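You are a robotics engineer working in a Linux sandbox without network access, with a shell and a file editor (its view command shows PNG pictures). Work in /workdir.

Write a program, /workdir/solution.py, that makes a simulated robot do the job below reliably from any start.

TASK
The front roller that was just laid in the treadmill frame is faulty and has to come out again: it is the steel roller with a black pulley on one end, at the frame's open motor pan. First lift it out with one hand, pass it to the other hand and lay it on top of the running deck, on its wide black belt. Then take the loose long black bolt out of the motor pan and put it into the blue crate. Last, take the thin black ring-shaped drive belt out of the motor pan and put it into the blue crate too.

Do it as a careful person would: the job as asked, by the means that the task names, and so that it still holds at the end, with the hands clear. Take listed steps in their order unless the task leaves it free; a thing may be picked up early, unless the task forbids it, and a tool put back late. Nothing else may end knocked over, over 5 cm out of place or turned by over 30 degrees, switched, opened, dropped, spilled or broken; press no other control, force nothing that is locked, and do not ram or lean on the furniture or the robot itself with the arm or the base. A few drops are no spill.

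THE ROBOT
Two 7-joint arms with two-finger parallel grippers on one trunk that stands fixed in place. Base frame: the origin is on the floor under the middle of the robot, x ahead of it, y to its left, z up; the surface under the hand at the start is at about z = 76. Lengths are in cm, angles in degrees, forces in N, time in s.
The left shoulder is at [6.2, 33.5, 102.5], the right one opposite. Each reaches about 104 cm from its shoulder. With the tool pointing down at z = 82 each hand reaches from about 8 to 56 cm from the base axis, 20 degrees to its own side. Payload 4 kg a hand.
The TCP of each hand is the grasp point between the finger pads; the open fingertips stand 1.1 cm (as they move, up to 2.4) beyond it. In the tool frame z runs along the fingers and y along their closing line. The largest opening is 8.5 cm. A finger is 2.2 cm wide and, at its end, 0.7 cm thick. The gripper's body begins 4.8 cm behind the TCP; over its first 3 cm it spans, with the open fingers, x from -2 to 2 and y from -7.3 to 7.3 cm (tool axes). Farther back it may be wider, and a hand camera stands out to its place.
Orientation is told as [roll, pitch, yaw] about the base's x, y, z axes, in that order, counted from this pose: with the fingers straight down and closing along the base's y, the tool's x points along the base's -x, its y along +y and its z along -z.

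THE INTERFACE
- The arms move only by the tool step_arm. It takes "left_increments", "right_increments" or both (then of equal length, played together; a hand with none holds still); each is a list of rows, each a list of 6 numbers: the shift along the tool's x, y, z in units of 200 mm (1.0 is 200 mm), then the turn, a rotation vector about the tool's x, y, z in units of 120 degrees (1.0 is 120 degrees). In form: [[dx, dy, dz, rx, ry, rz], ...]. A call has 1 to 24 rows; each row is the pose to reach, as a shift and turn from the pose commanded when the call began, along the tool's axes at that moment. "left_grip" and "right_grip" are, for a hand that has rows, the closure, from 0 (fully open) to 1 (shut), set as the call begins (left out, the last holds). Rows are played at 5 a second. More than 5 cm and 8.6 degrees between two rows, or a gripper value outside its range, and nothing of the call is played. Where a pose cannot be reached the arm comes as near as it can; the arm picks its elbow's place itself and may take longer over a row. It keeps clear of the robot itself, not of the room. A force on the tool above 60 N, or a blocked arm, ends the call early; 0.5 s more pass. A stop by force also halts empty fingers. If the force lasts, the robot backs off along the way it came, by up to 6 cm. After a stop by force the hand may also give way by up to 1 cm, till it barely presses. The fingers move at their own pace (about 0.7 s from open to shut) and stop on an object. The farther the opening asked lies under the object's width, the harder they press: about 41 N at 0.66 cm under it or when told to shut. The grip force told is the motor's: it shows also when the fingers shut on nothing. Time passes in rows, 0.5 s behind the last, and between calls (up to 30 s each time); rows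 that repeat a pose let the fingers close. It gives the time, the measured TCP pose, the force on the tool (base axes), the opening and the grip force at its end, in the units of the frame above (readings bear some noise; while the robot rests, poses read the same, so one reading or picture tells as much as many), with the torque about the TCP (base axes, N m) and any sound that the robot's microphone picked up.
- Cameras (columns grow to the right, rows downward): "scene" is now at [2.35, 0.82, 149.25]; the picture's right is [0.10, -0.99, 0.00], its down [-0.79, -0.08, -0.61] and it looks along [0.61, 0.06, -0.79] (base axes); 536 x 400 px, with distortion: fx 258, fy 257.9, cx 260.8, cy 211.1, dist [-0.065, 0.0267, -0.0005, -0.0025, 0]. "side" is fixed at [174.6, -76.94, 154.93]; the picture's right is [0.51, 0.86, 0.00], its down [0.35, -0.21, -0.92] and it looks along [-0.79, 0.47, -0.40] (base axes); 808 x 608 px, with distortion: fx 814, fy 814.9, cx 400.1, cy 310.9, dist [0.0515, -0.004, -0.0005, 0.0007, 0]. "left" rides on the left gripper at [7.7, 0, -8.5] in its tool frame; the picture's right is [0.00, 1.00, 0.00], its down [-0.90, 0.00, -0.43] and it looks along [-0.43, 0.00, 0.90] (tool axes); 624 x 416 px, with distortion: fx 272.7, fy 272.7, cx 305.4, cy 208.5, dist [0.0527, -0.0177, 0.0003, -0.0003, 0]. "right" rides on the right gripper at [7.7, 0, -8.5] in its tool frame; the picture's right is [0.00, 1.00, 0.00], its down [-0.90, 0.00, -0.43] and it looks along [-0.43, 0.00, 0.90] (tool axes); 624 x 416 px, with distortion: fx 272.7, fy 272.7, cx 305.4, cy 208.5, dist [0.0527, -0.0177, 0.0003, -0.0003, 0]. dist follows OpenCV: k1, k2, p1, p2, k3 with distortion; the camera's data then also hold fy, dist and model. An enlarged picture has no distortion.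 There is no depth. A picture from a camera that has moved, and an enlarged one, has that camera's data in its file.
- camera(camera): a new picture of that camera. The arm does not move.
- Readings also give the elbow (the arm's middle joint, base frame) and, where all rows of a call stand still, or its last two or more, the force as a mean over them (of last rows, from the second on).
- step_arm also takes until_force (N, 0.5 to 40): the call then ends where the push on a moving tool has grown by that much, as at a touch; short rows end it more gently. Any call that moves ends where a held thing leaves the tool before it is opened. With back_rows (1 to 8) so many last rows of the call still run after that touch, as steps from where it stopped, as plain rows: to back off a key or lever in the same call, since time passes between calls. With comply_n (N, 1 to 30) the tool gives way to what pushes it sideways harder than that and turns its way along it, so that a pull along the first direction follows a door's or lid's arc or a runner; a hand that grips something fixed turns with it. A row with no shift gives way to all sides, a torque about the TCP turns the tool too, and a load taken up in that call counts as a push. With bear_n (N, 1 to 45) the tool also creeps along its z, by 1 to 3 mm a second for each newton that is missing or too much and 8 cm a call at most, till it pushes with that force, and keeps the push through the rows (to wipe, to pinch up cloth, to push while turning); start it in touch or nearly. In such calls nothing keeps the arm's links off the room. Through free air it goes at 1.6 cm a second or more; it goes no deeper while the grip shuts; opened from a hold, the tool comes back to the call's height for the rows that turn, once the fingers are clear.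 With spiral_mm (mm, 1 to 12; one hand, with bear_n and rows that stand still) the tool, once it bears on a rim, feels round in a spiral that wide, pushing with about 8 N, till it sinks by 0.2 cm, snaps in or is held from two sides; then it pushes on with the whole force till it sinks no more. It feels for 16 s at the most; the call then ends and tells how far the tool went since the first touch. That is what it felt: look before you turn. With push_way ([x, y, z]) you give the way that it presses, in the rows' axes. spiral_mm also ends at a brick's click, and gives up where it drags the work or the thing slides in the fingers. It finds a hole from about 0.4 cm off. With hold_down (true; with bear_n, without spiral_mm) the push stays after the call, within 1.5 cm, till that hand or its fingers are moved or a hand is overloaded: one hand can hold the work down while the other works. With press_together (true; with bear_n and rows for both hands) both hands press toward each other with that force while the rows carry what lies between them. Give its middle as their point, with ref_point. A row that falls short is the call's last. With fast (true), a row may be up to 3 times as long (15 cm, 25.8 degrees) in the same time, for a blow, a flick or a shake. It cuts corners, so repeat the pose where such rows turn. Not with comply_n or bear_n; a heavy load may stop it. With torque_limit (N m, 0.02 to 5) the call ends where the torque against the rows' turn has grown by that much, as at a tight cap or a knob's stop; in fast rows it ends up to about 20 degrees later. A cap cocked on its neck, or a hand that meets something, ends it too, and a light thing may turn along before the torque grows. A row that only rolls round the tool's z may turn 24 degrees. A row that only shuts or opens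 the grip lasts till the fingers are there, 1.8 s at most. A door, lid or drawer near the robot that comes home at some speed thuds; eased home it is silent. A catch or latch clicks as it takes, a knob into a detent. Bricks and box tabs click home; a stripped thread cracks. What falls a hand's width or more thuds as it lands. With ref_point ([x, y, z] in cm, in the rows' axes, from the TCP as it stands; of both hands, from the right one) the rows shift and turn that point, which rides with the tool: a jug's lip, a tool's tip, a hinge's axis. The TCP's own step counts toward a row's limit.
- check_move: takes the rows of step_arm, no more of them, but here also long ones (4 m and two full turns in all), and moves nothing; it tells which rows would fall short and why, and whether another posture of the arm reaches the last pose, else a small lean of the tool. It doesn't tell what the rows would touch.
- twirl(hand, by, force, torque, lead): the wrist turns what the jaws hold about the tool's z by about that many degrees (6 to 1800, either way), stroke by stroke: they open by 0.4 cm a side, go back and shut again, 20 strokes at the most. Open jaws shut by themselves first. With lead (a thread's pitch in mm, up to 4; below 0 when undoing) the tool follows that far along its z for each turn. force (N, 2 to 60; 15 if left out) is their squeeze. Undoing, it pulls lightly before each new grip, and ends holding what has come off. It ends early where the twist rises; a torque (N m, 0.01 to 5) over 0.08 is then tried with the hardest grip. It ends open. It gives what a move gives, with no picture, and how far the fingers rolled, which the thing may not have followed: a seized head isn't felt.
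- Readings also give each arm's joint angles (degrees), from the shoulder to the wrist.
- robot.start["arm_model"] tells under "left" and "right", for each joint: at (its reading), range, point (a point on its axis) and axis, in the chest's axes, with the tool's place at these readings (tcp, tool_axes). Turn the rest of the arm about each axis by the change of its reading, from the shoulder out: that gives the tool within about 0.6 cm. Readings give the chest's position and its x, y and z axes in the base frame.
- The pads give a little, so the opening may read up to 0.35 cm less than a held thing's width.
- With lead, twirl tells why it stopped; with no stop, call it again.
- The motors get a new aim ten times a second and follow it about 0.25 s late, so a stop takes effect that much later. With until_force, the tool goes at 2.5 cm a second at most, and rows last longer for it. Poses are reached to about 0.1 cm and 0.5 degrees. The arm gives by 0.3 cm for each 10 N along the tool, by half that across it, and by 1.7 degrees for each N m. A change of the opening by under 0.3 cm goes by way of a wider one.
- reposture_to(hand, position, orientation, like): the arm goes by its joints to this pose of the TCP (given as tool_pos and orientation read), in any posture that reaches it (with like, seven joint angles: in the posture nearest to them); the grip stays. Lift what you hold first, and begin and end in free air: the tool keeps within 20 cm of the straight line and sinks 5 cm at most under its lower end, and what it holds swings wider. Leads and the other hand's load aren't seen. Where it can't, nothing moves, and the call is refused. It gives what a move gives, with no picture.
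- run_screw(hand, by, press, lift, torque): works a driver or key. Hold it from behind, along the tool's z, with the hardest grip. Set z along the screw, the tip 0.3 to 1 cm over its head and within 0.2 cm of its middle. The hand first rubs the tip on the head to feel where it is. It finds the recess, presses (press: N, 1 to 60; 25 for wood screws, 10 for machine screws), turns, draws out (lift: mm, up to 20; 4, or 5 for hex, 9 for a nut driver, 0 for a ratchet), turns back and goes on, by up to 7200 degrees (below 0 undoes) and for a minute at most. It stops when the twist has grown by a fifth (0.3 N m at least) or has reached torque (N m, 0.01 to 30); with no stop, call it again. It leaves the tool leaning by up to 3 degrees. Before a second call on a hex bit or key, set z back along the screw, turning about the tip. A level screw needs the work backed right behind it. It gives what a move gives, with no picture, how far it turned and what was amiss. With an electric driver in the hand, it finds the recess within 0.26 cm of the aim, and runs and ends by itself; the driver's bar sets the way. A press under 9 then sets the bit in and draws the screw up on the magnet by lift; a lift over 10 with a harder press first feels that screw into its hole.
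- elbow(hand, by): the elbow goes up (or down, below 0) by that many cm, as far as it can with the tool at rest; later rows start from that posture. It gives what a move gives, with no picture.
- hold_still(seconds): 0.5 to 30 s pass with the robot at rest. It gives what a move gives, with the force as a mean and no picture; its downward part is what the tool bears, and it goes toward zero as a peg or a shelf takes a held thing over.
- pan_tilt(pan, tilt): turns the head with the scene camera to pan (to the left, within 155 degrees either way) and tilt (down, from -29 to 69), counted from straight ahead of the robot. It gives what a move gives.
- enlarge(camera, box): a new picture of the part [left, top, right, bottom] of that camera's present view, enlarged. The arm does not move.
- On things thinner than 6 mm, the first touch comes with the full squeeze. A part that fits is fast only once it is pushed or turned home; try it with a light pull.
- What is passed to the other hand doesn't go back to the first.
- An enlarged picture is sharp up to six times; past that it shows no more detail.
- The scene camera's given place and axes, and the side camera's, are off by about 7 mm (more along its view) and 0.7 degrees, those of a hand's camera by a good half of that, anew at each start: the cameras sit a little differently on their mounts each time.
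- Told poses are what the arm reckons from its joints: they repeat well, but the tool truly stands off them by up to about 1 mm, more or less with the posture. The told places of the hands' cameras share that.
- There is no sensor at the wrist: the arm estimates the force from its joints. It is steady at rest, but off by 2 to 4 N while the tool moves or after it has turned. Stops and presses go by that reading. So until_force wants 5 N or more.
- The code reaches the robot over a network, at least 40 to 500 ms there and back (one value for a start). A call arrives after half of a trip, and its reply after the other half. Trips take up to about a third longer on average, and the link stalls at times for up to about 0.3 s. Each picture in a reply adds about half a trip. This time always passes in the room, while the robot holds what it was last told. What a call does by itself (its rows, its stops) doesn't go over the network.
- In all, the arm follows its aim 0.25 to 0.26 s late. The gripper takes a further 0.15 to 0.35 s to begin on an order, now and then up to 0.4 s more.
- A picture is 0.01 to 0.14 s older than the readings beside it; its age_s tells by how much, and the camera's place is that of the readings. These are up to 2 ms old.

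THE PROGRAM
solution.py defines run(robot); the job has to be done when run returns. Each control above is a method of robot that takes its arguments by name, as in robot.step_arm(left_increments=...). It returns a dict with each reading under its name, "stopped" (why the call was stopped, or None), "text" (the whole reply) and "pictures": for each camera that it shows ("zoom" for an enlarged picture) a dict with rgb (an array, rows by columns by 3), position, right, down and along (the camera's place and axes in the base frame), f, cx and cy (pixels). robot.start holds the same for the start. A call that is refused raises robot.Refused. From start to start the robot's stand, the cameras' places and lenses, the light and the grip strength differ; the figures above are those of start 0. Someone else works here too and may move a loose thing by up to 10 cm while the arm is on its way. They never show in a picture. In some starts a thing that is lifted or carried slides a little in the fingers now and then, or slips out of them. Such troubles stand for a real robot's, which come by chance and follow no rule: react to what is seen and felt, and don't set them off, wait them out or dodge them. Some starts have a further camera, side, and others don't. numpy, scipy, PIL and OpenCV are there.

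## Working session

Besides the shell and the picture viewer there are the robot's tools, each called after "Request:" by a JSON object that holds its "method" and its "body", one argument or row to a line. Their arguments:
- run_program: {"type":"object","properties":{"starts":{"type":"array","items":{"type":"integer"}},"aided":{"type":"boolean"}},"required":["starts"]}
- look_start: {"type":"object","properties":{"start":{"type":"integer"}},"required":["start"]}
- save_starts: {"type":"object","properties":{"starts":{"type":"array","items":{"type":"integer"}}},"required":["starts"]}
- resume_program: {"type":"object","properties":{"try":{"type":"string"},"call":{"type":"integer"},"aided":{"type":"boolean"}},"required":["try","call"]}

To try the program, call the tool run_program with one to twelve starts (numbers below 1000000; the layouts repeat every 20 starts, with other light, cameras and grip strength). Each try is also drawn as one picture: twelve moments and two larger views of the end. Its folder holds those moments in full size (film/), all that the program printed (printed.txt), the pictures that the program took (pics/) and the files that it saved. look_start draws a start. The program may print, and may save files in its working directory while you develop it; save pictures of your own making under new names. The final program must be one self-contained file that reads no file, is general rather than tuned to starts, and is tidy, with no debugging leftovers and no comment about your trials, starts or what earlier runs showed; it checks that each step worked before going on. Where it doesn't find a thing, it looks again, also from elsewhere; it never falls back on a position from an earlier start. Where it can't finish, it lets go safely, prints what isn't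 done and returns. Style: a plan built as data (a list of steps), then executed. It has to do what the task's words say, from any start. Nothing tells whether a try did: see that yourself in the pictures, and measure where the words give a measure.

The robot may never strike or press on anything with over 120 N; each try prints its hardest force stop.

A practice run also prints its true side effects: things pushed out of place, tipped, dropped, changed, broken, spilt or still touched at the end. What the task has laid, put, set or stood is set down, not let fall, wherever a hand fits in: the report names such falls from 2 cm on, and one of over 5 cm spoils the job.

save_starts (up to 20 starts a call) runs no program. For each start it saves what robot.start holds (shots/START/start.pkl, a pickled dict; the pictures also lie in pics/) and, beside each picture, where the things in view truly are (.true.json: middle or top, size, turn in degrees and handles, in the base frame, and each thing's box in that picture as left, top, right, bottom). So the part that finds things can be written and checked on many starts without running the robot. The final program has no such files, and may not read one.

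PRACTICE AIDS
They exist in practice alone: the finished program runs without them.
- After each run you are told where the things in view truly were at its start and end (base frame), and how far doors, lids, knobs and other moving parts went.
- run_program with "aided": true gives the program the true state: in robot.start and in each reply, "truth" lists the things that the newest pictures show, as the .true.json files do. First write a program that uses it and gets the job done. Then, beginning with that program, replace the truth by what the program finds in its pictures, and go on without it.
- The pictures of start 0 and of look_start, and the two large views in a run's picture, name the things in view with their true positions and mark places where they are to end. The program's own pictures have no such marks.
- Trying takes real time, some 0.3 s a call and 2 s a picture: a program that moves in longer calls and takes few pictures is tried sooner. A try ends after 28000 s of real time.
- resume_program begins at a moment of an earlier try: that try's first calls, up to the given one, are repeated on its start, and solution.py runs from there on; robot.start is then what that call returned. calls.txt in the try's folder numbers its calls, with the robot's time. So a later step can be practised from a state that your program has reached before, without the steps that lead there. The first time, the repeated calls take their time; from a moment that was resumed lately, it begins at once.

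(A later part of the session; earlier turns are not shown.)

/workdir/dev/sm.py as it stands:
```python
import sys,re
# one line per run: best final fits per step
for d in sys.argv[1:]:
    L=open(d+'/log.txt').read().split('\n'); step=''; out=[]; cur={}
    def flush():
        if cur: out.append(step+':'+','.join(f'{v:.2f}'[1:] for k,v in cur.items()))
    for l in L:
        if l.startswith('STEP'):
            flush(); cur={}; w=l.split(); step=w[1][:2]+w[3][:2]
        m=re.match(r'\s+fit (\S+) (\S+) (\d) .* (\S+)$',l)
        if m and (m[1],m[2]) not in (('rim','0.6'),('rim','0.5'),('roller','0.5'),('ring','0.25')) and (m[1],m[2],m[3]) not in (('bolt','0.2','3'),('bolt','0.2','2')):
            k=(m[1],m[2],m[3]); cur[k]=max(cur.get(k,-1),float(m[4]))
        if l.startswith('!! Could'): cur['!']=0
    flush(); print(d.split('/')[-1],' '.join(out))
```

Request:
{"method": "run_program", "body": {
  "starts": [101,102,103,104,105,106,107,108,109,111,112,118],
  "aided": true
}}

```text
start 101: the program ran to its end; ended at 280 s after 121 calls; force stops 0; side effects: none; picture: runs/016_start101/film.png
truly, at the start (base frame, cm): front roller middle [63.4, -27.7, 90.9], turned -92.0 degrees; running deck middle [73.3, 30.0, 91.2], turned -85.0 degrees; roller bolt middle [53.5, -35.1, 87.3], turned 0.0 degrees; blue parts crate middle [54.8, -52.2, 80.9], turned -90.0 degrees; drive belt middle [63.3, -36.0, 88.5], turned -90.0 degrees; treadmill base frame middle [62.2, 18.5, 87.9], turned -90.0 degrees; motor pan screw middle [45.6, -29.8, 88.0], turned -90.0 degrees; treadmill plug middle [49.0, -2.1, 79.4], turned -145.0 degrees; motor pan screw middle [45.4, -24.5, 88.0], turned -90.0 degrees; near transport wheel middle [38.3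, -25.5, 85.3], turned to 0.0 degrees (shut 0.0, open 360.0); black hex key middle [53.3, 7.6, 76.2], turned -96.0 degrees; black hex key middle [49.7, 4.9, 76.2], turned -112.0 degrees; black hex key middle [54.3, 10.6, 76.2], turned 82.0 degrees; running belt middle [70.0, 30.0, 91.1], its own corners [[49.1, 78.4, 91.6], [61.1, -20.3, 89.2], [92.9, -17.9, 89.2], [81.1, 82.5, 91.8]], 100% lying open; black hex key middle [53.2, -1.2, 76.2], turned 28.0 degrees; black hex key middle [50.2, 12.1, 76.2], turned 81.0 degrees
truly, at the end (base frame, cm): front roller middle [69.9, 25.6, 95.2], turned 3.0 degrees; running deck middle [73.3, 30.0, 91.2], turned -85.0 degrees; roller bolt middle [47.9, -55.7, 76.9], turned -93.0 degrees; blue parts crate middle [54.8, -52.2, 80.9], turned -90.0 degrees; drive belt middle [59.3, -58.4, 76.8], turned -72.0 degrees; motor pan screw middle [45.6, -29.8, 88.0], turned -90.0 degrees; loose motor cable middle [52.7, -24.4, 87.7]; motor pan screw middle [45.4, -24.5, 88.0], turned -90.0 degrees; running belt middle [70.0, 30.1, 91.1], its own corners [[49.1, 78.4, 91.6], [61.1, -20.3, 89.4], [92.9, -17.9, 89.3], [81.1, 82.5, 91.8]], 100% lying open; red mains switch middle [55.9, -44.9, 88.7], turned to -12.0 degrees (shut -12.0, open 12.0); treadmill base frame middle [62.2, 18.5, 87.9], turned -90.0 degrees; near transport wheel middle [38.3, -25.5, 85.3], turned to -0.0 degrees (shut 0.0, open 360.0)
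truly, parts that move: near transport wheel turns from 0 (shut) to 360 (open) degrees: 0 at the start, 0 to 0 on the way, -0 at the end; red mains switch turns from -12 (shut) to 12 (open) degrees: -12 at the start, -12 to -12 on the way, -12 at the end; far transport wheel turns from 0 (shut) to 360 (open) degrees: 0 at the start, 0 to 0 on the way, -0 at the end; green cordless driver bit turns from 0 (shut) to 360 (open) degrees: -0 at the start, -0 to -0 on the way, -0 at the end; blue cordless driver bit turns from 0 (shut) to 360 (open) degrees: -0 at the start, -0 to -0 on the way, -0 at the end
Done: the roller lies on the running belt; the bolt and the drive belt are in the crate.
t 279.5 pics 38 cpu 35

start 102: the program ran to its end; ended at 271 s after 119 calls; force stops 0; side effects: none; picture: runs/016_start102/film.png
truly, at the start (base frame, cm): front roller middle [58.4, -27.7, 90.9], turned -92.0 degrees; running deck middle [68.3, 30.0, 91.2], turned -85.0 degrees; roller bolt middle [48.5, -35.1, 87.3], turned 0.0 degrees; blue parts crate middle [49.8, -52.2, 80.9], turned -90.0 degrees; drive belt middle [58.3, -36.0, 88.5], turned -90.0 degrees; treadmill base frame middle [57.2, 18.5, 87.9], turned -90.0 degrees; treadmill plug middle [44.0, -2.1, 79.4], turned -145.0 degrees; running belt middle [65.0, 30.0, 91.1], its own corners [[44.1, 78.4, 91.6], [56.1, -20.3, 89.2], [87.9, -17.9, 89.2], [76.1, 82.5, 91.8]], 100% lying open; black hex key middle [48.3, 7.6, 76.2], turned -96.0 degrees; black hex key middle [48.2, -1.2, 76.2], turned 28.0 degrees; black hex key middle [49.3, 10.6, 76.2], turned 82.0 degrees; motor pan screw middle [40.6, -29.8, 88.0], turned -90.0 degrees; black hex key middle [44.7, 4.9, 76.2],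 turned -112.0 degrees; black hex key middle [45.2, 12.1, 76.2], turned 81.0 degrees; motor pan screw middle [40.4, -24.5, 88.0], turned -90.0 degrees; black hex key middle [41.4, 11.8, 76.2], turned 90.0 degrees
truly, at the end (base frame, cm): front roller middle [69.6, 26.2, 95.2], turned 7.0 degrees; running deck middle [68.3, 30.0, 91.2], turned -85.0 degrees; roller bolt middle [40.8, -55.3, 76.9], turned -78.0 degrees; blue parts crate middle [49.8, -52.2, 80.9], turned -90.0 degrees; drive belt middle [52.0, -57.7, 76.8], turned -72.0 degrees; running belt middle [65.0, 30.1, 91.1], its own corners [[44.1, 78.4, 91.6], [56.1, -20.3, 89.4], [87.9, -17.9, 89.4], [76.1, 82.5, 91.8]], 100% lying open; loose motor cable middle [47.7, -24.4, 87.7]; motor pan screw middle [40.6, -29.8, 88.0], turned -90.0 degrees; motor pan screw middle [40.4, -24.5, 88.0], turned -90.0 degrees; red mains switch middle [50.9, -44.9, 88.7], turned to -12.0 degrees (shut -12.0, open 12.0); treadmill base frame middle [57.2, 18.5, 87.9], turned -90.0 degrees; motor pan screw middle [74.4, -29.8, 88.0], turned -90.0 degrees; motor pan screw middle [74.6, -24.5, 88.0], turned -90.0 degrees
truly, parts that move: near transport wheel turns from 0 (shut) to 360 (open) degrees: 0 at the start, 0 to 0 on the way, 0 at the end; red mains switch turns from -12 (shut) to 12 (open) degrees: -12 at the start, -12 to -12 on the way, -12 at the end; far transport wheel turns from 0 (shut) to 360 (open) degrees: 0 at the start, 0 to 0 on the way, 0 at the end; green cordless driver bit turns from 0 (shut) to 360 (open) degrees: -0 at the start, -0 to -0 on the way, -0 at the end; green cordless driver direction switch slides from -4 (shut) to 4 (open) mm: 4 at the start, 4 to 4 on the way, 4 at the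 end; blue cordless driver bit turns from 0 (shut) to 360 (open) degrees: -0 at the start, -0 to -0 on the way, -0 at the end
Done: the roller lies on the running belt; the bolt and the drive belt are in the crate.
t 270.9 pics 38 cpu 35

start 103: the program ran to its end; ended at 266 s after 122 calls; force stops 0; side effects: none; picture: runs/016_start103/film.png
truly, at the start (base frame, cm): front roller middle [58.4, -22.7, 90.9], turned -92.0 degrees; running deck middle [68.3, 35.0, 91.2], turned -85.0 degrees; roller bolt middle [48.5, -30.0, 87.3], turned 0.0 degrees; blue parts crate middle [49.8, -47.2, 80.9], turned -90.0 degrees; drive belt middle [58.3, -31.0, 88.5], turned -90.0 degrees; treadmill base frame middle [57.2, 23.5, 87.9], turned -90.0 degrees; red mains switch middle [50.9, -39.8, 88.7], turned to -12.0 degrees (shut -12.0, open 12.0); motor pan screw middle [40.6, -24.8, 88.0], turned -90.0 degrees; motor pan screw middle [40.4, -19.5, 88.0], turned -90.0 degrees; treadmill plug middle [44.0, 2.9, 79.4], turned -145.0 degrees; loose motor cable middle [47.7, -19.3, 87.7]; near transport wheel middle [33.3, -20.5, 85.3], turned to 0.0 degrees (shut 0.0, open 360.0); black hex key middle [48.2, 3.9, 76.2], turned 28.0 degrees; black hex key middle [48.3, 12.6, 76.2], turned -96.0 degrees; black hex key middle [44.7, 10.0, 76.2], turned -112.0 degrees; black hex key middle [49.3, 15.6, 76.2], turned 82.0 degrees
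truly, at the end (base frame, cm): front roller middle [69.1, 30.1, 95.2], turned 5.0 degrees; running deck middle [68.3, 35.0, 91.2], turned -85.0 degrees; roller bolt middle [43.1, -50.8, 76.9], turned -90.0 degrees; blue parts crate middle [49.8, -47.2, 80.9], turned -90.0 degrees; drive belt middle [54.1, -53.1, 76.8], turned -76.0 degrees; running belt middle [65.0, 35.1, 91.1], its own corners [[44.1, 83.4, 91.6], [56.1, -15.3, 89.4], [87.9, -12.9, 89.4], [76.0, 87.5, 91.8]], 100% lying open; treadmill base frame middle [57.2, 23.5, 87.9], turned -90.0 degrees; loose motor cable middle [47.7, -19.4, 87.7]; motor pan screw middle [40.6, -24.8, 88.0], turned -90.0 degrees; motor pan screw middle [40.4, -19.5, 88.0], turned -90.0 degrees; motor pan screw middle [74.4, -24.8, 88.0], turned -90.0 degrees; motor pan screw middle [74.6, -19.5, 88.0], turned -90.0 degrees
truly, parts that move: red mains switch turns from -12 (shut) to 12 (open) degrees: -12 at the start, -12 to -12 on the way, -12 at the end; near transport wheel turns from 0 (shut) to 360 (open) degrees: 0 at the start, 0 to 0 on the way, -0 at the end; far transport wheel turns from 0 (shut) to 360 (open) degrees: 0 at the start, 0 to 0 on the way, -0 at the end; green cordless driver bit turns from 0 (shut) to 360 (open) degrees: -0 at the start, -0 to -0 on the way, -0 at the end; blue cordless driver bit turns from 0 (shut) to 360 (open) degrees: -0 at the start, -0 to -0 on the way, -0 at the end; green cordless driver direction switch slides from -4 (shut) to 4 (open) mm: 4 at the start, 4 to 4 on the way, 4 at the end
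Done: the roller lies on the running belt; the bolt and the drive belt are in the crate.
t 265.9 pics 38 cpu 36

start 104: the program ran to its end; ended at 286 s after 132 calls; force stops 0; side effects: none; picture: runs/016_start104/film.png
truly, at the start (base frame, cm): front roller middle [63.4, -27.7, 90.9], turned -92.0 degrees; running deck middle [73.3, 30.0, 91.2], turned -85.0 degrees; roller bolt middle [53.5, -35.1, 87.3], turned 0.0 degrees; blue parts crate middle [54.8, -52.2, 80.9], turned -90.0 degrees; drive belt middle [63.3, -36.0, 88.5], turned -90.0 degrees; treadmill base frame middle [62.2, 18.5, 87.9], turned -90.0 degrees; red mains switch middle [55.9, -44.9, 88.7], turned to -12.0 degrees (shut -12.0, open 12.0); motor pan screw middle [45.6, -29.8, 88.0], turned -90.0 degrees; motor pan screw middle [45.4, -24.5, 88.0], turned -90.0 degrees; loose motor cable middle [52.7, -24.4, 87.7]; treadmill plug middle [49.0, -2.1, 79.4], turned -145.0 degrees; near transport wheel middle [38.3, -25.5, 85.3], turned to 0.0 degrees (shut 0.0, open 360.0); black hex key middle [53.2, -1.2, 76.2], turned 28.0 degrees; black hex key middle [53.3, 7.6, 76.2], turned -96.0 degrees; black hex key middle [49.7, 4.9, 76.2], turned -112.0 degrees; black hex key middle [54.3, 10.6, 76.2], turned 82.0 degrees
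truly, at the end (base frame, cm): front roller middle [68.7, 25.7, 95.2], turned 1.0 degrees; running deck middle [73.3, 30.0, 91.2], turned -85.0 degrees; roller bolt middle [48.1, -55.6, 76.9], turned -88.0 degrees; blue parts crate middle [54.8, -52.2, 80.9], turned -90.0 degrees; drive belt middle [59.3, -58.0, 76.8], turned -72.0 degrees; motor pan screw middle [45.6, -29.8, 88.0], turned -90.0 degrees; loose motor cable middle [52.7, -24.4, 87.7]; motor pan screw middle [45.4, -24.5, 88.0], turned -90.0 degrees; running belt middle [70.0, 30.1, 91.1], its own corners [[49.1, 78.4, 91.6], [61.1, -20.3, 89.4], [92.9, -17.9, 89.3], [81.1, 82.5, 91.8]], 100% lying open; red mains switch middle [55.9, -44.9, 88.7], turned to -12.0 degrees (shut -12.0, open 12.0); treadmill base frame middle [62.2, 18.5, 87.9], turned -90.0 degrees; near transport wheel middle [38.3, -25.5, 85.3], turned to -0.0 degrees (shut 0.0, open 360.0)
truly, parts that move: red mains switch turns from -12 (shut) to 12 (open) degrees: -12 at the start, -12 to -12 on the way, -12 at the end; near transport wheel turns from 0 (shut) to 360 (open) degrees: 0 at the start, 0 to 0 on the way, -0 at the end; blue cordless driver bit turns from 0 (shut) to 360 (open) degrees: -0 at the start, -0 to -0 on the way, -0 at the end; far transport wheel turns from 0 (shut) to 360 (open) degrees: 0 at the start, 0 to 0 on the way, -0 at the end; green cordless driver bit turns from 0 (shut) to 360 (open) degrees: -0 at the start, -0 to -0 on the way, -0 at the end; green cordless driver direction switch slides from -4 (shut) to 4 (open) mm: 4 at the start, 4 to 4 on the way, 4 at the end
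Could not lift the roller out with the right hand: the roller is no longer where it was seen
Done: the roller lies on the running belt; the bolt and the drive belt are in the crate.
t 286.3 pics 42 cpu 42

start 105: the program ran to its end; ended at 268 s after 120 calls; force stops 0; side effects: none; picture: runs/016_start105/film.png
truly, at the start (base frame, cm): front roller middle [58.4, -27.7, 90.9], turned -92.0 degrees; running deck middle [68.3, 30.0, 91.2], turned -85.0 degrees; roller bolt middle [48.5, -35.1, 87.3], turned 0.0 degrees; blue parts crate middle [49.8, -52.2, 80.9], turned -90.0 degrees; drive belt middle [58.3, -36.0, 88.5], turned -90.0 degrees; red mains switch middle [50.9, -44.9, 88.7], turned to -12.0 degrees (shut -12.0, open 12.0); motor pan screw middle [40.6, -29.8, 88.0], turned -90.0 degrees; motor pan screw middle [40.4, -24.5, 88.0], turned -90.0 degrees; treadmill base frame middle [57.2, 18.5, 87.9], turned -90.0 degrees; loose motor cable middle [47.7, -24.4, 87.7]; near transport wheel middle [33.3, -25.5, 85.3], turned to 0.0 degrees (shut 0.0, open 360.0); treadmill plug middle [44.0, -2.1, 79.4], turned -145.0 degrees; mains cord middle [28.5, -27.3, 80.5]; black hex key middle [44.7, 4.9, 76.2], turned -112.0 degrees; black hex key middle [48.3, 7.6, 76.2], turned -96.0 degrees; blue cordless driver middle [23.9, -4.7, 83.0], turned -87.0 degrees
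truly, at the end (base frame, cm): front roller middle [69.2, 26.4, 95.3], turned 4.0 degrees; running deck middle [68.3, 30.0, 91.2], turned -85.0 degrees; roller bolt middle [42.5, -55.5, 76.9], turned -90.0 degrees; blue parts crate middle [49.8, -52.2, 80.9], turned -90.0 degrees; drive belt middle [53.7, -57.8, 76.8], turned -72.0 degrees; running belt middle [65.0, 30.2, 91.1], its own corners [[44.1, 78.4, 91.6], [56.1, -20.3, 89.6], [87.9, -17.8, 89.7], [76.1, 82.5, 91.8]], 100% lying open; loose motor cable middle [47.7, -24.4, 87.7]; motor pan screw middle [40.6, -29.8, 88.0], turned -90.0 degrees; motor pan screw middle [40.4, -24.5, 88.0], turned -90.0 degrees; red mains switch middle [50.9, -44.9, 88.7], turned to -12.0 degrees (shut -12.0, open 12.0); treadmill base frame middle [57.2, 18.5, 87.9], turned -90.0 degrees; motor pan screw middle [74.4, -29.8, 88.0], turned -90.0 degrees; motor pan screw middle [74.6, -24.5, 88.0], turned -90.0 degrees
truly, parts that move: red mains switch turns from -12 (shut) to 12 (open) degrees: -12 at the start, -12 to -12 on the way, -12 at the end; near transport wheel turns from 0 (shut) to 360 (open) degrees: 0 at the start, 0 to 0 on the way, -0 at the end; far transport wheel turns from 0 (shut) to 360 (open) degrees: 0 at the start, 0 to 0 on the way, -0 at the end; green cordless driver bit turns from 0 (shut) to 360 (open) degrees: -0 at the start, -0 to -0 on the way, -0 at the end; green cordless driver direction switch slides from -4 (shut) to 4 (open) mm: 4 at the start, 4 to 4 on the way, 4 at the end; blue cordless driver bit turns from 0 (shut) to 360 (open) degrees: -0 at the start, -0 to -0 on the way, -0 at the end
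Done: the roller lies on the running belt; the bolt and the drive belt are in the crate.
t 267.9 pics 38 cpu 35

start 106: the program ran to its end; ended at 294 s after 120 calls; force stops 0; side effects: none; picture: runs/016_start106/film.png
truly, at the start (base frame, cm): front roller middle [58.4, -22.7, 90.9], turned -92.0 degrees; running deck middle [68.3, 35.0, 91.2], turned -85.0 degrees; roller bolt middle [48.5, -30.0, 87.3], turned 0.0 degrees; blue parts crate middle [49.8, -47.2, 80.9], turned -90.0 degrees; drive belt middle [58.3, -31.0, 88.5], turned -90.0 degrees; treadmill base frame middle [57.2, 23.5, 87.9], turned -90.0 degrees; treadmill plug middle [44.0, 2.9, 79.4], turned -145.0 degrees; red mains switch middle [50.9, -39.8, 88.7], turned to -12.0 degrees (shut -12.0, open 12.0); black hex key middle [48.2, 3.9, 76.2], turned 28.0 degrees; loose motor cable middle [47.7, -19.3, 87.7]; motor pan screw middle [40.6, -24.8, 88.0], turned -90.0 degrees; black hex key middle [48.3, 12.6, 76.2], turned -96.0 degrees; black hex key middle [44.7, 10.0, 76.2], turned -112.0 degrees; black hex key middle [49.3, 15.6, 76.2], turned 82.0 degrees; motor pan screw middle [40.4, -19.5, 88.0], turned -90.0 degrees; black hex key middle [45.2, 17.1, 76.2], turned 81.0 degrees
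truly, at the end (base frame, cm): front roller middle [68.6, 28.3, 95.2], turned 3.0 degrees; running deck middle [68.3, 35.0, 91.2], turned -85.0 degrees; roller bolt middle [43.0, -50.6, 76.9], turned -91.0 degrees; blue parts crate middle [49.8, -47.2, 80.9], turned -90.0 degrees; drive belt middle [54.2, -53.0, 76.8], turned -74.0 degrees; running belt middle [65.0, 35.2, 91.1], its own corners [[44.1, 83.4, 91.6], [56.1, -15.3, 89.7], [87.9, -12.8, 89.7], [76.0, 87.5, 91.8]], 100% lying open; red mains switch middle [50.9, -39.8, 88.7], turned to -12.0 degrees (shut -12.0, open 12.0); treadmill base frame middle [57.2, 23.5, 87.9], turned -90.0 degrees; loose motor cable middle [47.7, -19.4, 87.7]; motor pan screw middle [40.6, -24.8, 88.0], turned -90.0 degrees; motor pan screw middle [40.4, -19.5, 88.0], turned -90.0 degrees; motor pan screw middle [74.4, -24.8, 88.0], turned -90.0 degrees; motor pan screw middle [74.6, -19.5, 88.0], turned -90.0 degrees
truly, parts that move: red mains switch turns from -12 (shut) to 12 (open) degrees: -12 at the start, -12 to -12 on the way, -12 at the end; near transport wheel turns from 0 (shut) to 360 (open) degrees: 0 at the start, 0 to 0 on the way, -0 at the end; far transport wheel turns from 0 (shut) to 360 (open) degrees: 0 at the start, 0 to 0 on the way, -0 at the end; green cordless driver bit turns from 0 (shut) to 360 (open) degrees: -0 at the start, -0 to -0 on the way, -0 at the end; green cordless driver direction switch slides from -4 (shut) to 4 (open) mm: 4 at the start, 4 to 4 on the way, 4 at the end; blue cordless driver bit turns from 0 (shut) to 360 (open) degrees: -0 at the start, -0 to -0 on the way, -0 at the end
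Done: the roller lies on the running belt; the bolt and the drive belt are in the crate.
t 294.2 pics 38 cpu 35

start 107: the program ran to its end; ended at 261 s after 120 calls; force stops 0; side effects: none; picture: runs/016_start107/film.png
truly, at the start (base frame, cm): front roller middle [63.4, -27.7, 90.9], turned -92.0 degrees; running deck middle [73.3, 30.0, 91.2], turned -85.0 degrees; roller bolt middle [53.5, -35.1, 87.3], turned 0.0 degrees; blue parts crate middle [54.8, -52.2, 80.9], turned -90.0 degrees; drive belt middle [63.3, -36.0, 88.5], turned -90.0 degrees; motor pan screw middle [45.6, -29.8, 88.0], turned -90.0 degrees; treadmill base frame middle [62.2, 18.5, 87.9], turned -90.0 degrees; motor pan screw middle [45.4, -24.5, 88.0], turned -90.0 degrees; blue cordless driver direction switch middle [31.0, -4.9, 82.6], slid to 0.4 (shut -0.4, open 0.4); loose motor cable middle [52.7, -24.4, 87.7]; treadmill plug middle [49.0, -2.1, 79.4], turned -145.0 degrees; blue cordless driver middle [28.9, -4.7, 83.0], turned -87.0 degrees; red mains switch middle [55.9, -44.9, 88.7], turned to -12.0 degrees (shut -12.0, open 12.0); blue cordless driver trigger middle [29.5, -6.5, 82.8], slid to -0.0 (shut 0.0, open 0.7); near transport wheel middle [38.3, -25.5, 85.3], turned to 0.0 degrees (shut 0.0, open 360.0); blue cordless driver bit middle [34.4, -11.3, 80.8], turned to -0.0 degrees (shut 0.0, open 360.0)
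truly, at the end (base frame, cm): front roller middle [68.3, 26.0, 95.2], turned 1.0 degrees; running deck middle [73.3, 30.0, 91.2], turned -85.0 degrees; roller bolt middle [47.9, -55.7, 76.9], turned -88.0 degrees; blue parts crate middle [54.8, -52.2, 80.9], turned -90.0 degrees; drive belt middle [59.0, -58.1, 76.8], turned -72.0 degrees; motor pan screw middle [45.6, -29.8, 88.0], turned -90.0 degrees; loose motor cable middle [52.7, -24.4, 87.7]; motor pan screw middle [45.4, -24.5, 88.0], turned -90.0 degrees; running belt middle [70.0, 30.1, 91.1], its own corners [[49.1, 78.4, 91.6], [61.1, -20.3, 89.4], [92.9, -17.9, 89.4], [81.1, 82.5, 91.8]], 100% lying open; red mains switch middle [55.9, -44.9, 88.7], turned to -12.0 degrees (shut -12.0, open 12.0); treadmill base frame middle [62.2, 18.5, 87.9], turned -90.0 degrees; near transport wheel middle [38.3, -25.5, 85.3], turned to -0.0 degrees (shut 0.0, open 360.0)
truly, parts that move: blue cordless driver direction switch slides from -4 (shut) to 4 (open) mm: 4 at the start, 4 to 4 on the way, 4 at the end; red mains switch turns from -12 (shut) to 12 (open) degrees: -12 at the start, -12 to -12 on the way, -12 at the end; blue cordless driver trigger slides from 0 (shut) to 7 (open) mm: -0 at the start, -0 to -0 on the way, -0 at the end; near transport wheel turns from 0 (shut) to 360 (open) degrees: 0 at the start, 0 to 0 on the way, -0 at the end; blue cordless driver bit turns from 0 (shut) to 360 (open) degrees: -0 at the start, -0 to -0 on the way, -0 at the end; far transport wheel turns from 0 (shut) to 360 (open) degrees: 0 at the start, 0 to 0 on the way, -0 at the end; green cordless driver bit turns from 0 (shut) to 360 (open) degrees: -0 at the start, -0 to -0 on the way, -0 at the end; green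 cordless driver direction switch slides from -4 (shut) to 4 (open) mm: 4 at the start, 4 to 4 on the way, 4 at the end
Done: the roller lies on the running belt; the bolt and the drive belt are in the crate.
t 261.4 pics 38 cpu 34

start 108: the program ran to its end; ended at 260 s after 120 calls; force stops 0; side effects: none; picture: runs/016_start108/film.png
truly, at the start (base frame, cm): front roller middle [58.4, -27.7, 90.9], turned -92.0 degrees; running deck middle [68.3, 30.0, 91.2], turned -85.0 degrees; roller bolt middle [48.5, -35.1, 87.3], turned 0.0 degrees; blue parts crate middle [49.8, -52.2, 80.9], turned -90.0 degrees; drive belt middle [58.3, -36.0, 88.5], turned -90.0 degrees; treadmill base frame middle [57.2, 18.5, 87.9], turned -90.0 degrees; red mains switch middle [50.9, -44.9, 88.7], turned to -12.0 degrees (shut -12.0, open 12.0); motor pan screw middle [40.6, -29.8, 88.0], turned -90.0 degrees; treadmill plug middle [44.0, -2.1, 79.4], turned -145.0 degrees; running belt middle [65.0, 30.0, 91.1], its own corners [[44.1, 78.4, 91.6], [56.1, -20.3, 89.2], [87.9, -17.9, 89.2], [76.1, 82.5, 91.8]], 100% lying open; black hex key middle [48.3, 7.6, 76.2], turned -96.0 degrees; motor pan screw middle [40.4, -24.5, 88.0], turned -90.0 degrees; black hex key middle [49.3, 10.6, 76.2], turned 82.0 degrees; black hex key middle [48.2, -1.2, 76.2], turned 28.0 degrees; black hex key middle [44.7, 4.9, 76.2], turned -112.0 degrees; black hex key middle [45.2, 12.1, 76.2], turned 81.0 degrees
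truly, at the end (base frame, cm): front roller middle [68.8, 26.5, 95.2], turned 4.0 degrees; running deck middle [68.3, 30.0, 91.2], turned -85.0 degrees; roller bolt middle [42.6, -55.1, 76.9], turned -87.0 degrees; blue parts crate middle [49.8, -52.2, 80.9], turned -90.0 degrees; drive belt middle [53.8, -57.7, 76.8], turned -72.0 degrees; running belt middle [65.0, 30.2, 91.1], its own corners [[44.1, 78.4, 91.6], [56.1, -20.3, 89.7], [87.9, -17.8, 89.8], [76.1, 82.5, 91.8]], 100% lying open; loose motor cable middle [47.7, -24.4, 87.7]; motor pan screw middle [40.6, -29.8, 88.0], turned -90.0 degrees; motor pan screw middle [40.4, -24.5, 88.0], turned -90.0 degrees; red mains switch middle [50.9, -44.9, 88.7], turned to -12.0 degrees (shut -12.0, open 12.0); treadmill base frame middle [57.2, 18.5, 87.9], turned -90.0 degrees; motor pan screw middle [74.4, -29.8, 88.0], turned -90.0 degrees; motor pan screw middle [74.6, -24.5, 88.0], turned -90.0 degrees
truly, parts that move: red mains switch turns from -12 (shut) to 12 (open) degrees: -12 at the start, -12 to -12 on the way, -12 at the end; near transport wheel turns from 0 (shut) to 360 (open) degrees: 0 at the start, 0 to 0 on the way, 0 at the end; far transport wheel turns from 0 (shut) to 360 (open) degrees: 0 at the start, 0 to 0 on the way, 0 at the end; green cordless driver bit turns from 0 (shut) to 360 (open) degrees: -0 at the start, -0 to -0 on the way, -0 at the end; green cordless driver direction switch slides from -4 (shut) to 4 (open) mm: 4 at the start, 4 to 4 on the way, 4 at the end; blue cordless driver bit turns from 0 (shut) to 360 (open) degrees: -0 at the start, -0 to -0 on the way, -0 at the end
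Done: the roller lies on the running belt; the bolt and the drive belt are in the crate.
t 260.1 pics 38 cpu 35

start 109: the program ran to its end; ended at 277 s after 120 calls; force stops 0; side effects: none; picture: runs/016_start109/film.png
truly, at the start (base frame, cm): front roller middle [63.4, -27.7, 90.9], turned -92.0 degrees; running deck middle [73.3, 30.0, 91.2], turned -85.0 degrees; roller bolt middle [53.5, -35.1, 87.3], turned 0.0 degrees; blue parts crate middle [54.8, -52.2, 80.9], turned -90.0 degrees; drive belt middle [63.3, -36.0, 88.5], turned -90.0 degrees; motor pan screw middle [45.6, -29.8, 88.0], turned -90.0 degrees; treadmill base frame middle [62.2, 18.5, 87.9], turned -90.0 degrees; motor pan screw middle [45.4, -24.5, 88.0], turned -90.0 degrees; near transport wheel middle [38.3, -25.5, 85.3], turned to 0.0 degrees (shut 0.0, open 360.0); loose motor cable middle [52.7, -24.4, 87.7]; treadmill plug middle [49.0, -2.1, 79.4], turned -145.0 degrees; blue cordless driver direction switch middle [31.0, -4.9, 82.6], slid to 0.4 (shut -0.4, open 0.4); blue cordless driver middle [28.9, -4.7, 83.0], turned -87.0 degrees; square screw tub middle [31.1, 9.9, 82.0], turned -90.0 degrees; blue cordless driver trigger middle [29.5, -6.5, 82.8], slid to -0.0 (shut 0.0, open 0.7); mains cord middle [33.5, -27.3, 80.5]
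truly, at the end (base frame, cm): front roller middle [69.6, 21.4, 95.2], turned 3.0 degrees; running deck middle [73.3, 30.0, 91.2], turned -85.0 degrees; roller bolt middle [46.6, -55.6, 76.9], turned -89.0 degrees; blue parts crate middle [54.8, -52.2, 80.9], turned -90.0 degrees; drive belt middle [57.6, -58.9, 76.8], turned 158.0 degrees; motor pan screw middle [45.6, -29.8, 88.0], turned -90.0 degrees; loose motor cable middle [52.7, -24.4, 87.7]; motor pan screw middle [45.4, -24.5, 88.0], turned -90.0 degrees; running belt middle [70.0, 30.1, 91.1], its own corners [[49.1, 78.4, 91.6], [61.1, -20.3, 89.5], [92.9, -17.8, 89.6], [81.1, 82.5, 91.8]], 100% lying open; red mains switch middle [55.9, -44.9, 88.7], turned to -12.0 degrees (shut -12.0, open 12.0); treadmill base frame middle [62.2, 18.5, 87.9], turned -90.0 degrees; near transport wheel middle [38.3, -25.5, 85.3], turned to -0.0 degrees (shut 0.0, open 360.0)
truly, parts that move: near transport wheel turns from 0 (shut) to 360 (open) degrees: 0 at the start, 0 to 0 on the way, -0 at the end; blue cordless driver direction switch slides from -4 (shut) to 4 (open) mm: 4 at the start, 4 to 4 on the way, 4 at the end; blue cordless driver trigger slides from 0 (shut) to 7 (open) mm: -0 at the start, -0 to -0 on the way, -0 at the end; red mains switch turns from -12 (shut) to 12 (open) degrees: -12 at the start, -12 to -12 on the way, -12 at the end; blue cordless driver bit turns from 0 (shut) to 360 (open) degrees: -0 at the start, -0 to -0 on the way, -0 at the end; far transport wheel turns from 0 (shut) to 360 (open) degrees: 0 at the start, 0 to 0 on the way, -0 at the end; green cordless driver bit turns from 0 (shut) to 360 (open) degrees: -0 at the start, -0 to -0 on the way, -0 at the end
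Done: the roller lies on the running belt; the bolt and the drive belt are in the crate.
t 277.3 pics 38 cpu 36

start 111: the program ran to its end; ended at 266 s after 118 calls; force stops 0; side effects: none; picture: runs/016_start111/film.png
truly, at the start (base frame, cm): front roller middle [63.4, -27.7, 90.9], turned -92.0 degrees; running deck middle [73.3, 30.0, 91.2], turned -85.0 degrees; roller bolt middle [53.5, -35.1, 87.3], turned 0.0 degrees; blue parts crate middle [54.8, -52.2, 80.9], turned -90.0 degrees; drive belt middle [63.3, -36.0, 88.5], turned -90.0 degrees; treadmill base frame middle [62.2, 18.5, 87.9], turned -90.0 degrees; motor pan screw middle [45.6, -29.8, 88.0], turned -90.0 degrees; motor pan screw middle [45.4, -24.5, 88.0], turned -90.0 degrees; blue cordless driver direction switch middle [31.0, -4.9, 82.6], slid to 0.4 (shut -0.4, open 0.4); treadmill plug middle [49.0, -2.1, 79.4], turned -145.0 degrees; blue cordless driver middle [28.9, -4.7, 83.0], turned -87.0 degrees; red mains switch middle [55.9, -44.9, 88.7], turned to -12.0 degrees (shut -12.0, open 12.0); blue cordless driver trigger middle [29.5, -6.5, 82.8], slid to -0.0 (shut 0.0, open 0.7); near transport wheel middle [38.3, -25.5, 85.3], turned to 0.0 degrees (shut 0.0, open 360.0); square screw tub middle [31.1, 9.9, 82.0], turned -90.0 degrees; loose motor cable middle [52.7, -24.4, 87.7]
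truly, at the end (base frame, cm): front roller middle [69.0, 26.1, 95.2], turned 2.0 degrees; running deck middle [73.3, 30.0, 91.2], turned -85.0 degrees; roller bolt middle [45.9, -55.7, 76.9], turned -78.0 degrees; blue parts crate middle [54.8, -52.2, 80.9], turned -90.0 degrees; drive belt middle [58.2, -57.8, 76.8], turned -74.0 degrees; motor pan screw middle [45.6, -29.8, 88.0], turned -90.0 degrees; loose motor cable middle [52.7, -24.4, 87.7]; motor pan screw middle [45.4, -24.5, 88.0], turned -90.0 degrees; running belt middle [70.0, 30.1, 91.1], its own corners [[49.1, 78.4, 91.6], [61.1, -20.3, 89.6], [92.9, -17.8, 89.7], [81.1, 82.5, 91.8]], 100% lying open; red mains switch middle [55.9, -44.9, 88.7], turned to -12.0 degrees (shut -12.0, open 12.0); treadmill base frame middle [62.2, 18.5, 87.9], turned -90.0 degrees; near transport wheel middle [38.3, -25.5, 85.3], turned to -0.0 degrees (shut 0.0, open 360.0)
truly, parts that move: blue cordless driver direction switch slides from -4 (shut) to 4 (open) mm: 4 at the start, 4 to 4 on the way, 4 at the end; red mains switch turns from -12 (shut) to 12 (open) degrees: -12 at the start, -12 to -12 on the way, -12 at the end; blue cordless driver trigger slides from 0 (shut) to 7 (open) mm: -0 at the start, -0 to -0 on the way, -0 at the end; near transport wheel turns from 0 (shut) to 360 (open) degrees: 0 at the start, 0 to 0 on the way, -0 at the end; far transport wheel turns from 0 (shut) to 360 (open) degrees: 0 at the start, 0 to 0 on the way, -0 at the end; green cordless driver bit turns from 0 (shut) to 360 (open) degrees: -0 at the start, -0 to -0 on the way, -0 at the end; blue cordless driver bit turns from 0 (shut) to 360 (open) degrees: -0 at the start, -0 to -0 on the way, -0 at the end
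Done: the roller lies on the running belt; the bolt and the drive belt are in the crate.
t 266.4 pics 38 cpu 35

start 112: the program ran to its end; ended at 261 s after 121 calls; force stops 0; side effects: none; picture: runs/016_start112/film.png
truly, at the start (base frame, cm): front roller middle [58.4, -27.7, 90.9], turned -92.0 degrees; running deck middle [68.3, 30.0, 91.2], turned -85.0 degrees; roller bolt middle [48.5, -35.1, 87.3], turned 0.0 degrees; blue parts crate middle [49.8, -52.2, 80.9], turned -90.0 degrees; drive belt middle [58.3, -36.0, 88.5], turned -90.0 degrees; red mains switch middle [50.9, -44.9, 88.7], turned to -12.0 degrees (shut -12.0, open 12.0); motor pan screw middle [40.6, -29.8, 88.0], turned -90.0 degrees; motor pan screw middle [40.4, -24.5, 88.0], turned -90.0 degrees; loose motor cable middle [47.7, -24.4, 87.7]; near transport wheel middle [33.3, -25.5, 85.3], turned to 0.0 degrees (shut 0.0, open 360.0); treadmill base frame middle [57.2, 18.5, 87.9], turned -90.0 degrees; mains cord middle [28.5, -27.3, 80.5]; motor pan screw middle [74.4, -29.8, 88.0], turned -90.0 degrees; treadmill plug middle [44.0, -2.1, 79.4], turned -145.0 degrees; motor pan screw middle [74.6, -24.5, 88.0], turned -90.0 degrees; blue cordless driver direction switch middle [26.0, -4.9, 82.6], slid to 0.4 (shut -0.4, open 0.4)
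truly, at the end (base frame, cm): front roller middle [69.0, 23.6, 95.2], turned 2.0 degrees; running deck middle [68.3, 30.0, 91.2], turned -85.0 degrees; roller bolt middle [43.0, -55.3, 76.9], turned -90.0 degrees; blue parts crate middle [49.8, -52.2, 80.9], turned -90.0 degrees; drive belt middle [54.0, -57.7, 76.8], turned -72.0 degrees; running belt middle [65.0, 30.2, 91.1], its own corners [[44.1, 78.4, 91.6], [56.1, -20.3, 89.7], [87.9, -17.8, 89.9], [76.1, 82.5, 91.8]], 100% lying open; loose motor cable middle [47.7, -24.4, 87.7]; motor pan screw middle [40.6, -29.8, 88.0], turned -90.0 degrees; motor pan screw middle [40.4, -24.5, 88.0], turned -90.0 degrees; red mains switch middle [50.9, -44.9, 88.7], turned to -12.0 degrees (shut -12.0, open 12.0); treadmill base frame middle [57.2, 18.5, 87.9], turned -90.0 degrees; motor pan screw middle [74.4, -29.8, 88.0], turned -90.0 degrees; motor pan screw middle [74.6, -24.5, 88.0], turned -90.0 degrees
truly, parts that move: red mains switch turns from -12 (shut) to 12 (open) degrees: -12 at the start, -12 to -12 on the way, -12 at the end; near transport wheel turns from 0 (shut) to 360 (open) degrees: 0 at the start, 0 to 0 on the way, -0 at the end; blue cordless driver direction switch slides from -4 (shut) to 4 (open) mm: 4 at the start, 4 to 4 on the way, 4 at the end; far transport wheel turns from 0 (shut) to 360 (open) degrees: 0 at the start, 0 to 0 on the way, -0 at the end; green cordless driver bit turns from 0 (shut) to 360 (open) degrees: -0 at the start, -0 to -0 on the way, -0 at the end; blue cordless driver bit turns from 0 (shut) to 360 (open) degrees: -0 at the start, -0 to -0 on the way, -0 at the end; green cordless driver direction switch slides from -4 (shut) to 4 (open) mm: 4 at the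 start, 4 to 4 on the way, 4 at the end
Done: the roller lies on the running belt; the bolt and the drive belt are in the crate.
t 261.2 pics 38 cpu 34

start 118: the program ran to its end; ended at 255 s after 120 calls; force stops 0; side effects: none; picture: runs/016_start118/film.png
truly, at the start (base frame, cm): front roller middle [63.4, -12.7, 90.9], turned -92.0 degrees; running deck middle [73.3, 45.0, 91.2], turned -85.0 degrees; roller bolt middle [53.5, -20.1, 87.3], turned 0.0 degrees; blue parts crate middle [54.8, -37.2, 80.9], turned -90.0 degrees; drive belt middle [63.3, -21.0, 88.5], turned -90.0 degrees; motor pan screw middle [45.6, -14.8, 88.0], turned -90.0 degrees; motor pan screw middle [45.4, -9.5, 88.0], turned -90.0 degrees; red mains switch middle [55.9, -29.9, 88.7], turned to -12.0 degrees (shut -12.0, open 12.0); battery pack middle [21.8, 10.9, 85.8], turned -87.0 degrees; blue cordless driver direction switch middle [31.0, 10.1, 82.6], slid to 0.4 (shut -0.4, open 0.4); blue cordless driver trigger middle [29.5, 8.5, 82.8], slid to -0.0 (shut 0.0, open 0.7); blue cordless driver middle [28.9, 10.3, 83.0], turned -87.0 degrees; near transport wheel middle [38.3, -10.5, 85.3], turned to 0.0 degrees (shut 0.0, open 360.0); blue cordless driver bit middle [34.4, 3.7, 80.8], turned to -0.0 degrees (shut 0.0, open 360.0); loose motor cable middle [52.7, -9.4, 87.7]; wooden shim middle [28.6, -0.2, 79.8], turned -86.0 degrees
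truly, at the end (base frame, cm): front roller middle [69.4, 25.3, 95.2], turned 3.0 degrees; running deck middle [73.3, 45.0, 91.2], turned -85.0 degrees; roller bolt middle [47.8, -40.7, 76.9], turned -83.0 degrees; blue parts crate middle [54.8, -37.2, 80.9], turned -90.0 degrees; drive belt middle [64.0, -43.4, 76.8], turned -72.0 degrees; red mains switch middle [55.9, -29.9, 88.7], turned to -12.0 degrees (shut -12.0, open 12.0); treadmill base frame middle [62.2, 33.5, 87.9], turned -90.0 degrees; motor pan screw middle [45.6, -14.8, 88.0], turned -90.0 degrees; running belt middle [70.0, 45.1, 91.1], its own corners [[49.1, 93.4, 91.6], [61.1, -5.3, 89.5], [92.8, -2.9, 89.4], [81.1, 97.5, 91.8]], 100% lying open; loose motor cable middle [52.7, -9.4, 87.7]; motor pan screw middle [45.4, -9.5, 88.0], turned -90.0 degrees
truly, parts that move: red mains switch turns from -12 (shut) to 12 (open) degrees: -12 at the start, -12 to -12 on the way, -12 at the end; blue cordless driver direction switch slides from -4 (shut) to 4 (open) mm: 4 at the start, 4 to 4 on the way, 4 at the end; blue cordless driver trigger slides from 0 (shut) to 7 (open) mm: -0 at the start, -0 to -0 on the way, -0 at the end; near transport wheel turns from 0 (shut) to 360 (open) degrees: 0 at the start, 0 to 0 on the way, -0 at the end; blue cordless driver bit turns from 0 (shut) to 360 (open) degrees: -0 at the start, -0 to -0 on the way, -0 at the end; far transport wheel turns from 0 (shut) to 360 (open) degrees: 0 at the start, 0 to 0 on the way, -0 at the end; green cordless driver bit turns from 0 (shut) to 360 (open) degrees: -0 at the start, -0 to -0 on the way, -0 at the end; green cordless driver direction switch slides from -4 (shut) to 4 (open) mm: 4 at the start, 4 to 4 on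 the way, 4 at the end
Done: the roller lies on the running belt; the bolt and the drive belt are in the crate.
t 255.0 pics 38 cpu 35
```

```bash
cd /workdir; python3 dev/sm.py runs/016*; awk '/STEP lift the roller/{c=1} /STEP pass/{c=0} c==1' runs/016_start104/log.txt | grep "TRUE front\|roller 0.[23]\|!!" | cut -c1-130; grep -h "roller 0.3" runs/01[46]*/log.txt | sed 's/.* d //' | tr '\n' ' '
```

```text
016_start101 fimo:.68 firu:.93 liro:.63,.39 paro:.56 sero:.74 ficr:.58 tabo:.86,.54 sebo:.21 sebo:.97 ficr:.59 tadr:.58,.42 sedr:.29 sedr:.64
016_start102 fimo:.71 firu:.85 liro:.60,.40 paro:.53 sero:.75 ficr:.58 tabo:.81,.46 sebo:.30 sebo:.97 ficr:.58 tadr:.59,.43 sedr:.36 sedr:.63
016_start103 fimo:.71 firu:.86 liro:.56,.38 paro:.59 sero:.79 ficr:.58 tabo:.74,.42 sebo:.20 sebo:.95 ficr:.58 tadr:.56,.43 sedr:.30 sedr:.62
016_start104 fimo:.67 firu:.89 liro:.61,.35,.00 liro:.60,.39 paro:.53 sero:.69 ficr:.57 tabo:.83,.54 sebo:.18 sebo:.97 ficr:.58 tadr:.61,.46 sedr:.34 sedr:.63
016_start105 fimo:.70 firu:.93 liro:.62,.39 paro:.60 sero:.78 ficr:.58 tabo:.80,.42 sebo:.19 sebo:.97 ficr:.58 tadr:.57,.43 sedr:.34 sedr:.63
016_start106 fimo:.72 firu:.93 liro:.59,.38 paro:.60 sero:.77 ficr:.57 tabo:.79,.44 sebo:.20 sebo:.96 ficr:.57 tadr:.58,.44 sedr:.36 sedr:.62
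016_start107 fimo:.67 firu:.91 liro:.64,.39 paro:.57 sero:.73 ficr:.59 tabo:.81,.47 sebo:.22 sebo:.97 ficr:.59 tadr:.59,.46 sedr:.29 sedr:.64
016_start108 fimo:.70 firu:.86 liro:.59,.38 paro:.53 sero:.75 ficr:.57 tabo:.79,.49 sebo:.22 sebo:.96 ficr:.57 tadr:.58,.40 sedr:.32 sedr:.63
016_start109 fimo:.62 firu:.91 liro:.66,.39 paro:.56 sero:.76 ficr:.58 tabo:.82,.47 sebo:.25 sebo:.98 ficr:.59 tadr:.58,.44 sedr:.32 sedr:.64
016_start111 fimo:.68 firu:.92 liro:.64,.39 paro:.52 sero:.70 ficr:.59 tabo:.80,.43 sebo:.30 sebo:.97 ficr:.59 tadr:.58,.43 sedr:.32 sedr:.63
016_start112 fimo:.70 firu:.92 liro:.60,.38 paro:.60 sero:.78 ficr:.57 tabo:.79,.41 sebo:.23 sebo:.96 ficr:.58 tadr:.57,.45 sedr:.35 sedr:.62
016_start118 fimo:.70 firu:.93 liro:.55,.37 paro:.58 sero:.78 ficr:.58 tabo:.71,.37 sebo:.22 sebo:.95 ficr:.58 tadr:.55,.42 sedr:.34 sedr:.60
    fit roller 0.2 3 [ 63.51 -27.5   90.91] [ 0.1 -4.8 -1.6] d [0.28 0.18 0.24] 0.61
    fit roller 0.2 3 [ 60.73 -27.37  90.38] [ -0.    4.7 178.6] d [ 0.33 -0.05  0.68] 0.51
    fit roller 0.2 3 [ 60.73 -27.37  90.4 ] [ -0.    4.7 178.7] d [ 0.34 -0.04  0.68] 0.51
    fit roller 0.2 3 [ 63.49 -27.5   90.93] [ 0.1 -4.9 -1.6] d [0.26 0.18 0.25] 0.61
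    fit roller 0.3 1 [ 66.48 -27.91  91.18] [ 0.  -4.9 -0.8] d [ 3.02 -0.33  0.  ] 0.35
!! Could not lift the roller out with the right hand: the roller is no longer where it was seen
    fit roller 0.2 3 [ 63.41 -27.45  90.69] [ 0.1 -4.2 -1.6] d [-0.02  0.18  0.18] 0.6
    fit roller 0.2 3 [ 60.91 -27.36  90.44] [ -0.1   4.  178.5] d [ 0.35 -0.08  0.61] 0.53
    fit roller 0.2 3 [ 60.9  -27.36  90.43] [ -0.    4.1 178.6] d [ 0.36 -0.08  0.6 ] 0.53
    fit roller 0.2 3 [ 63.42 -27.45  90.69] [ 0.1 -4.1 -1.6] d [0.01 0.18 0.17] 0.6
    fit roller 0.3 1 [ 62.92 -27.67  90.65] [ 0.  -4.2 -1.5] d [-0.49 -0.23 -0.  ] 0.39
[-1.05  0.16 -0.  ] 0.39 [-1.63 -0.07 -0.  ] 0.34 [-0.32 -0.19  0.  ] 0.4 [-0.97 -0.34 -0.  ] 0.38 [-1.23  0.05  0.  ] 0.4 [-0.76 -0.07  0.  ] 0.38 [-0.75 -0.04  0.  ] 0.39 [-0.96 -0.31 -0.  ] 0.39 [-1.01 -0.2  -0.  ] 0.38 [-0.46 -0.13  0.  ] 0.38 [-0.64  0.07  0.  ] 0.43 [-1.62 -0.03 -0.  ] 0.39 [-0.7  -0.37 -0.  ] 0.39 [-0.6  -0.02 -0.  ] 0.4 [-1.2  -0.29 -0.  ] 0.38 [ 3.02 -0.33  0.  ] 0.35 [-0.49 -0.23 -0.  ] 0.39 [-1.21 -0.13 -0.  ] 0.39 [-0.57 -0.1   0.  ] 0.38 [-1.26 -0.16  0.  ] 0.39 [-0.58 -0.12  0.  ] 0.38 [-1.19 -0.04 -0.  ] 0.39 [-0.93 -0.34  0.  ] 0.39 [-0.51  0.01 -0.  ] 0.38 [-1.23 -0.32 -0.  ] 0.37 
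```

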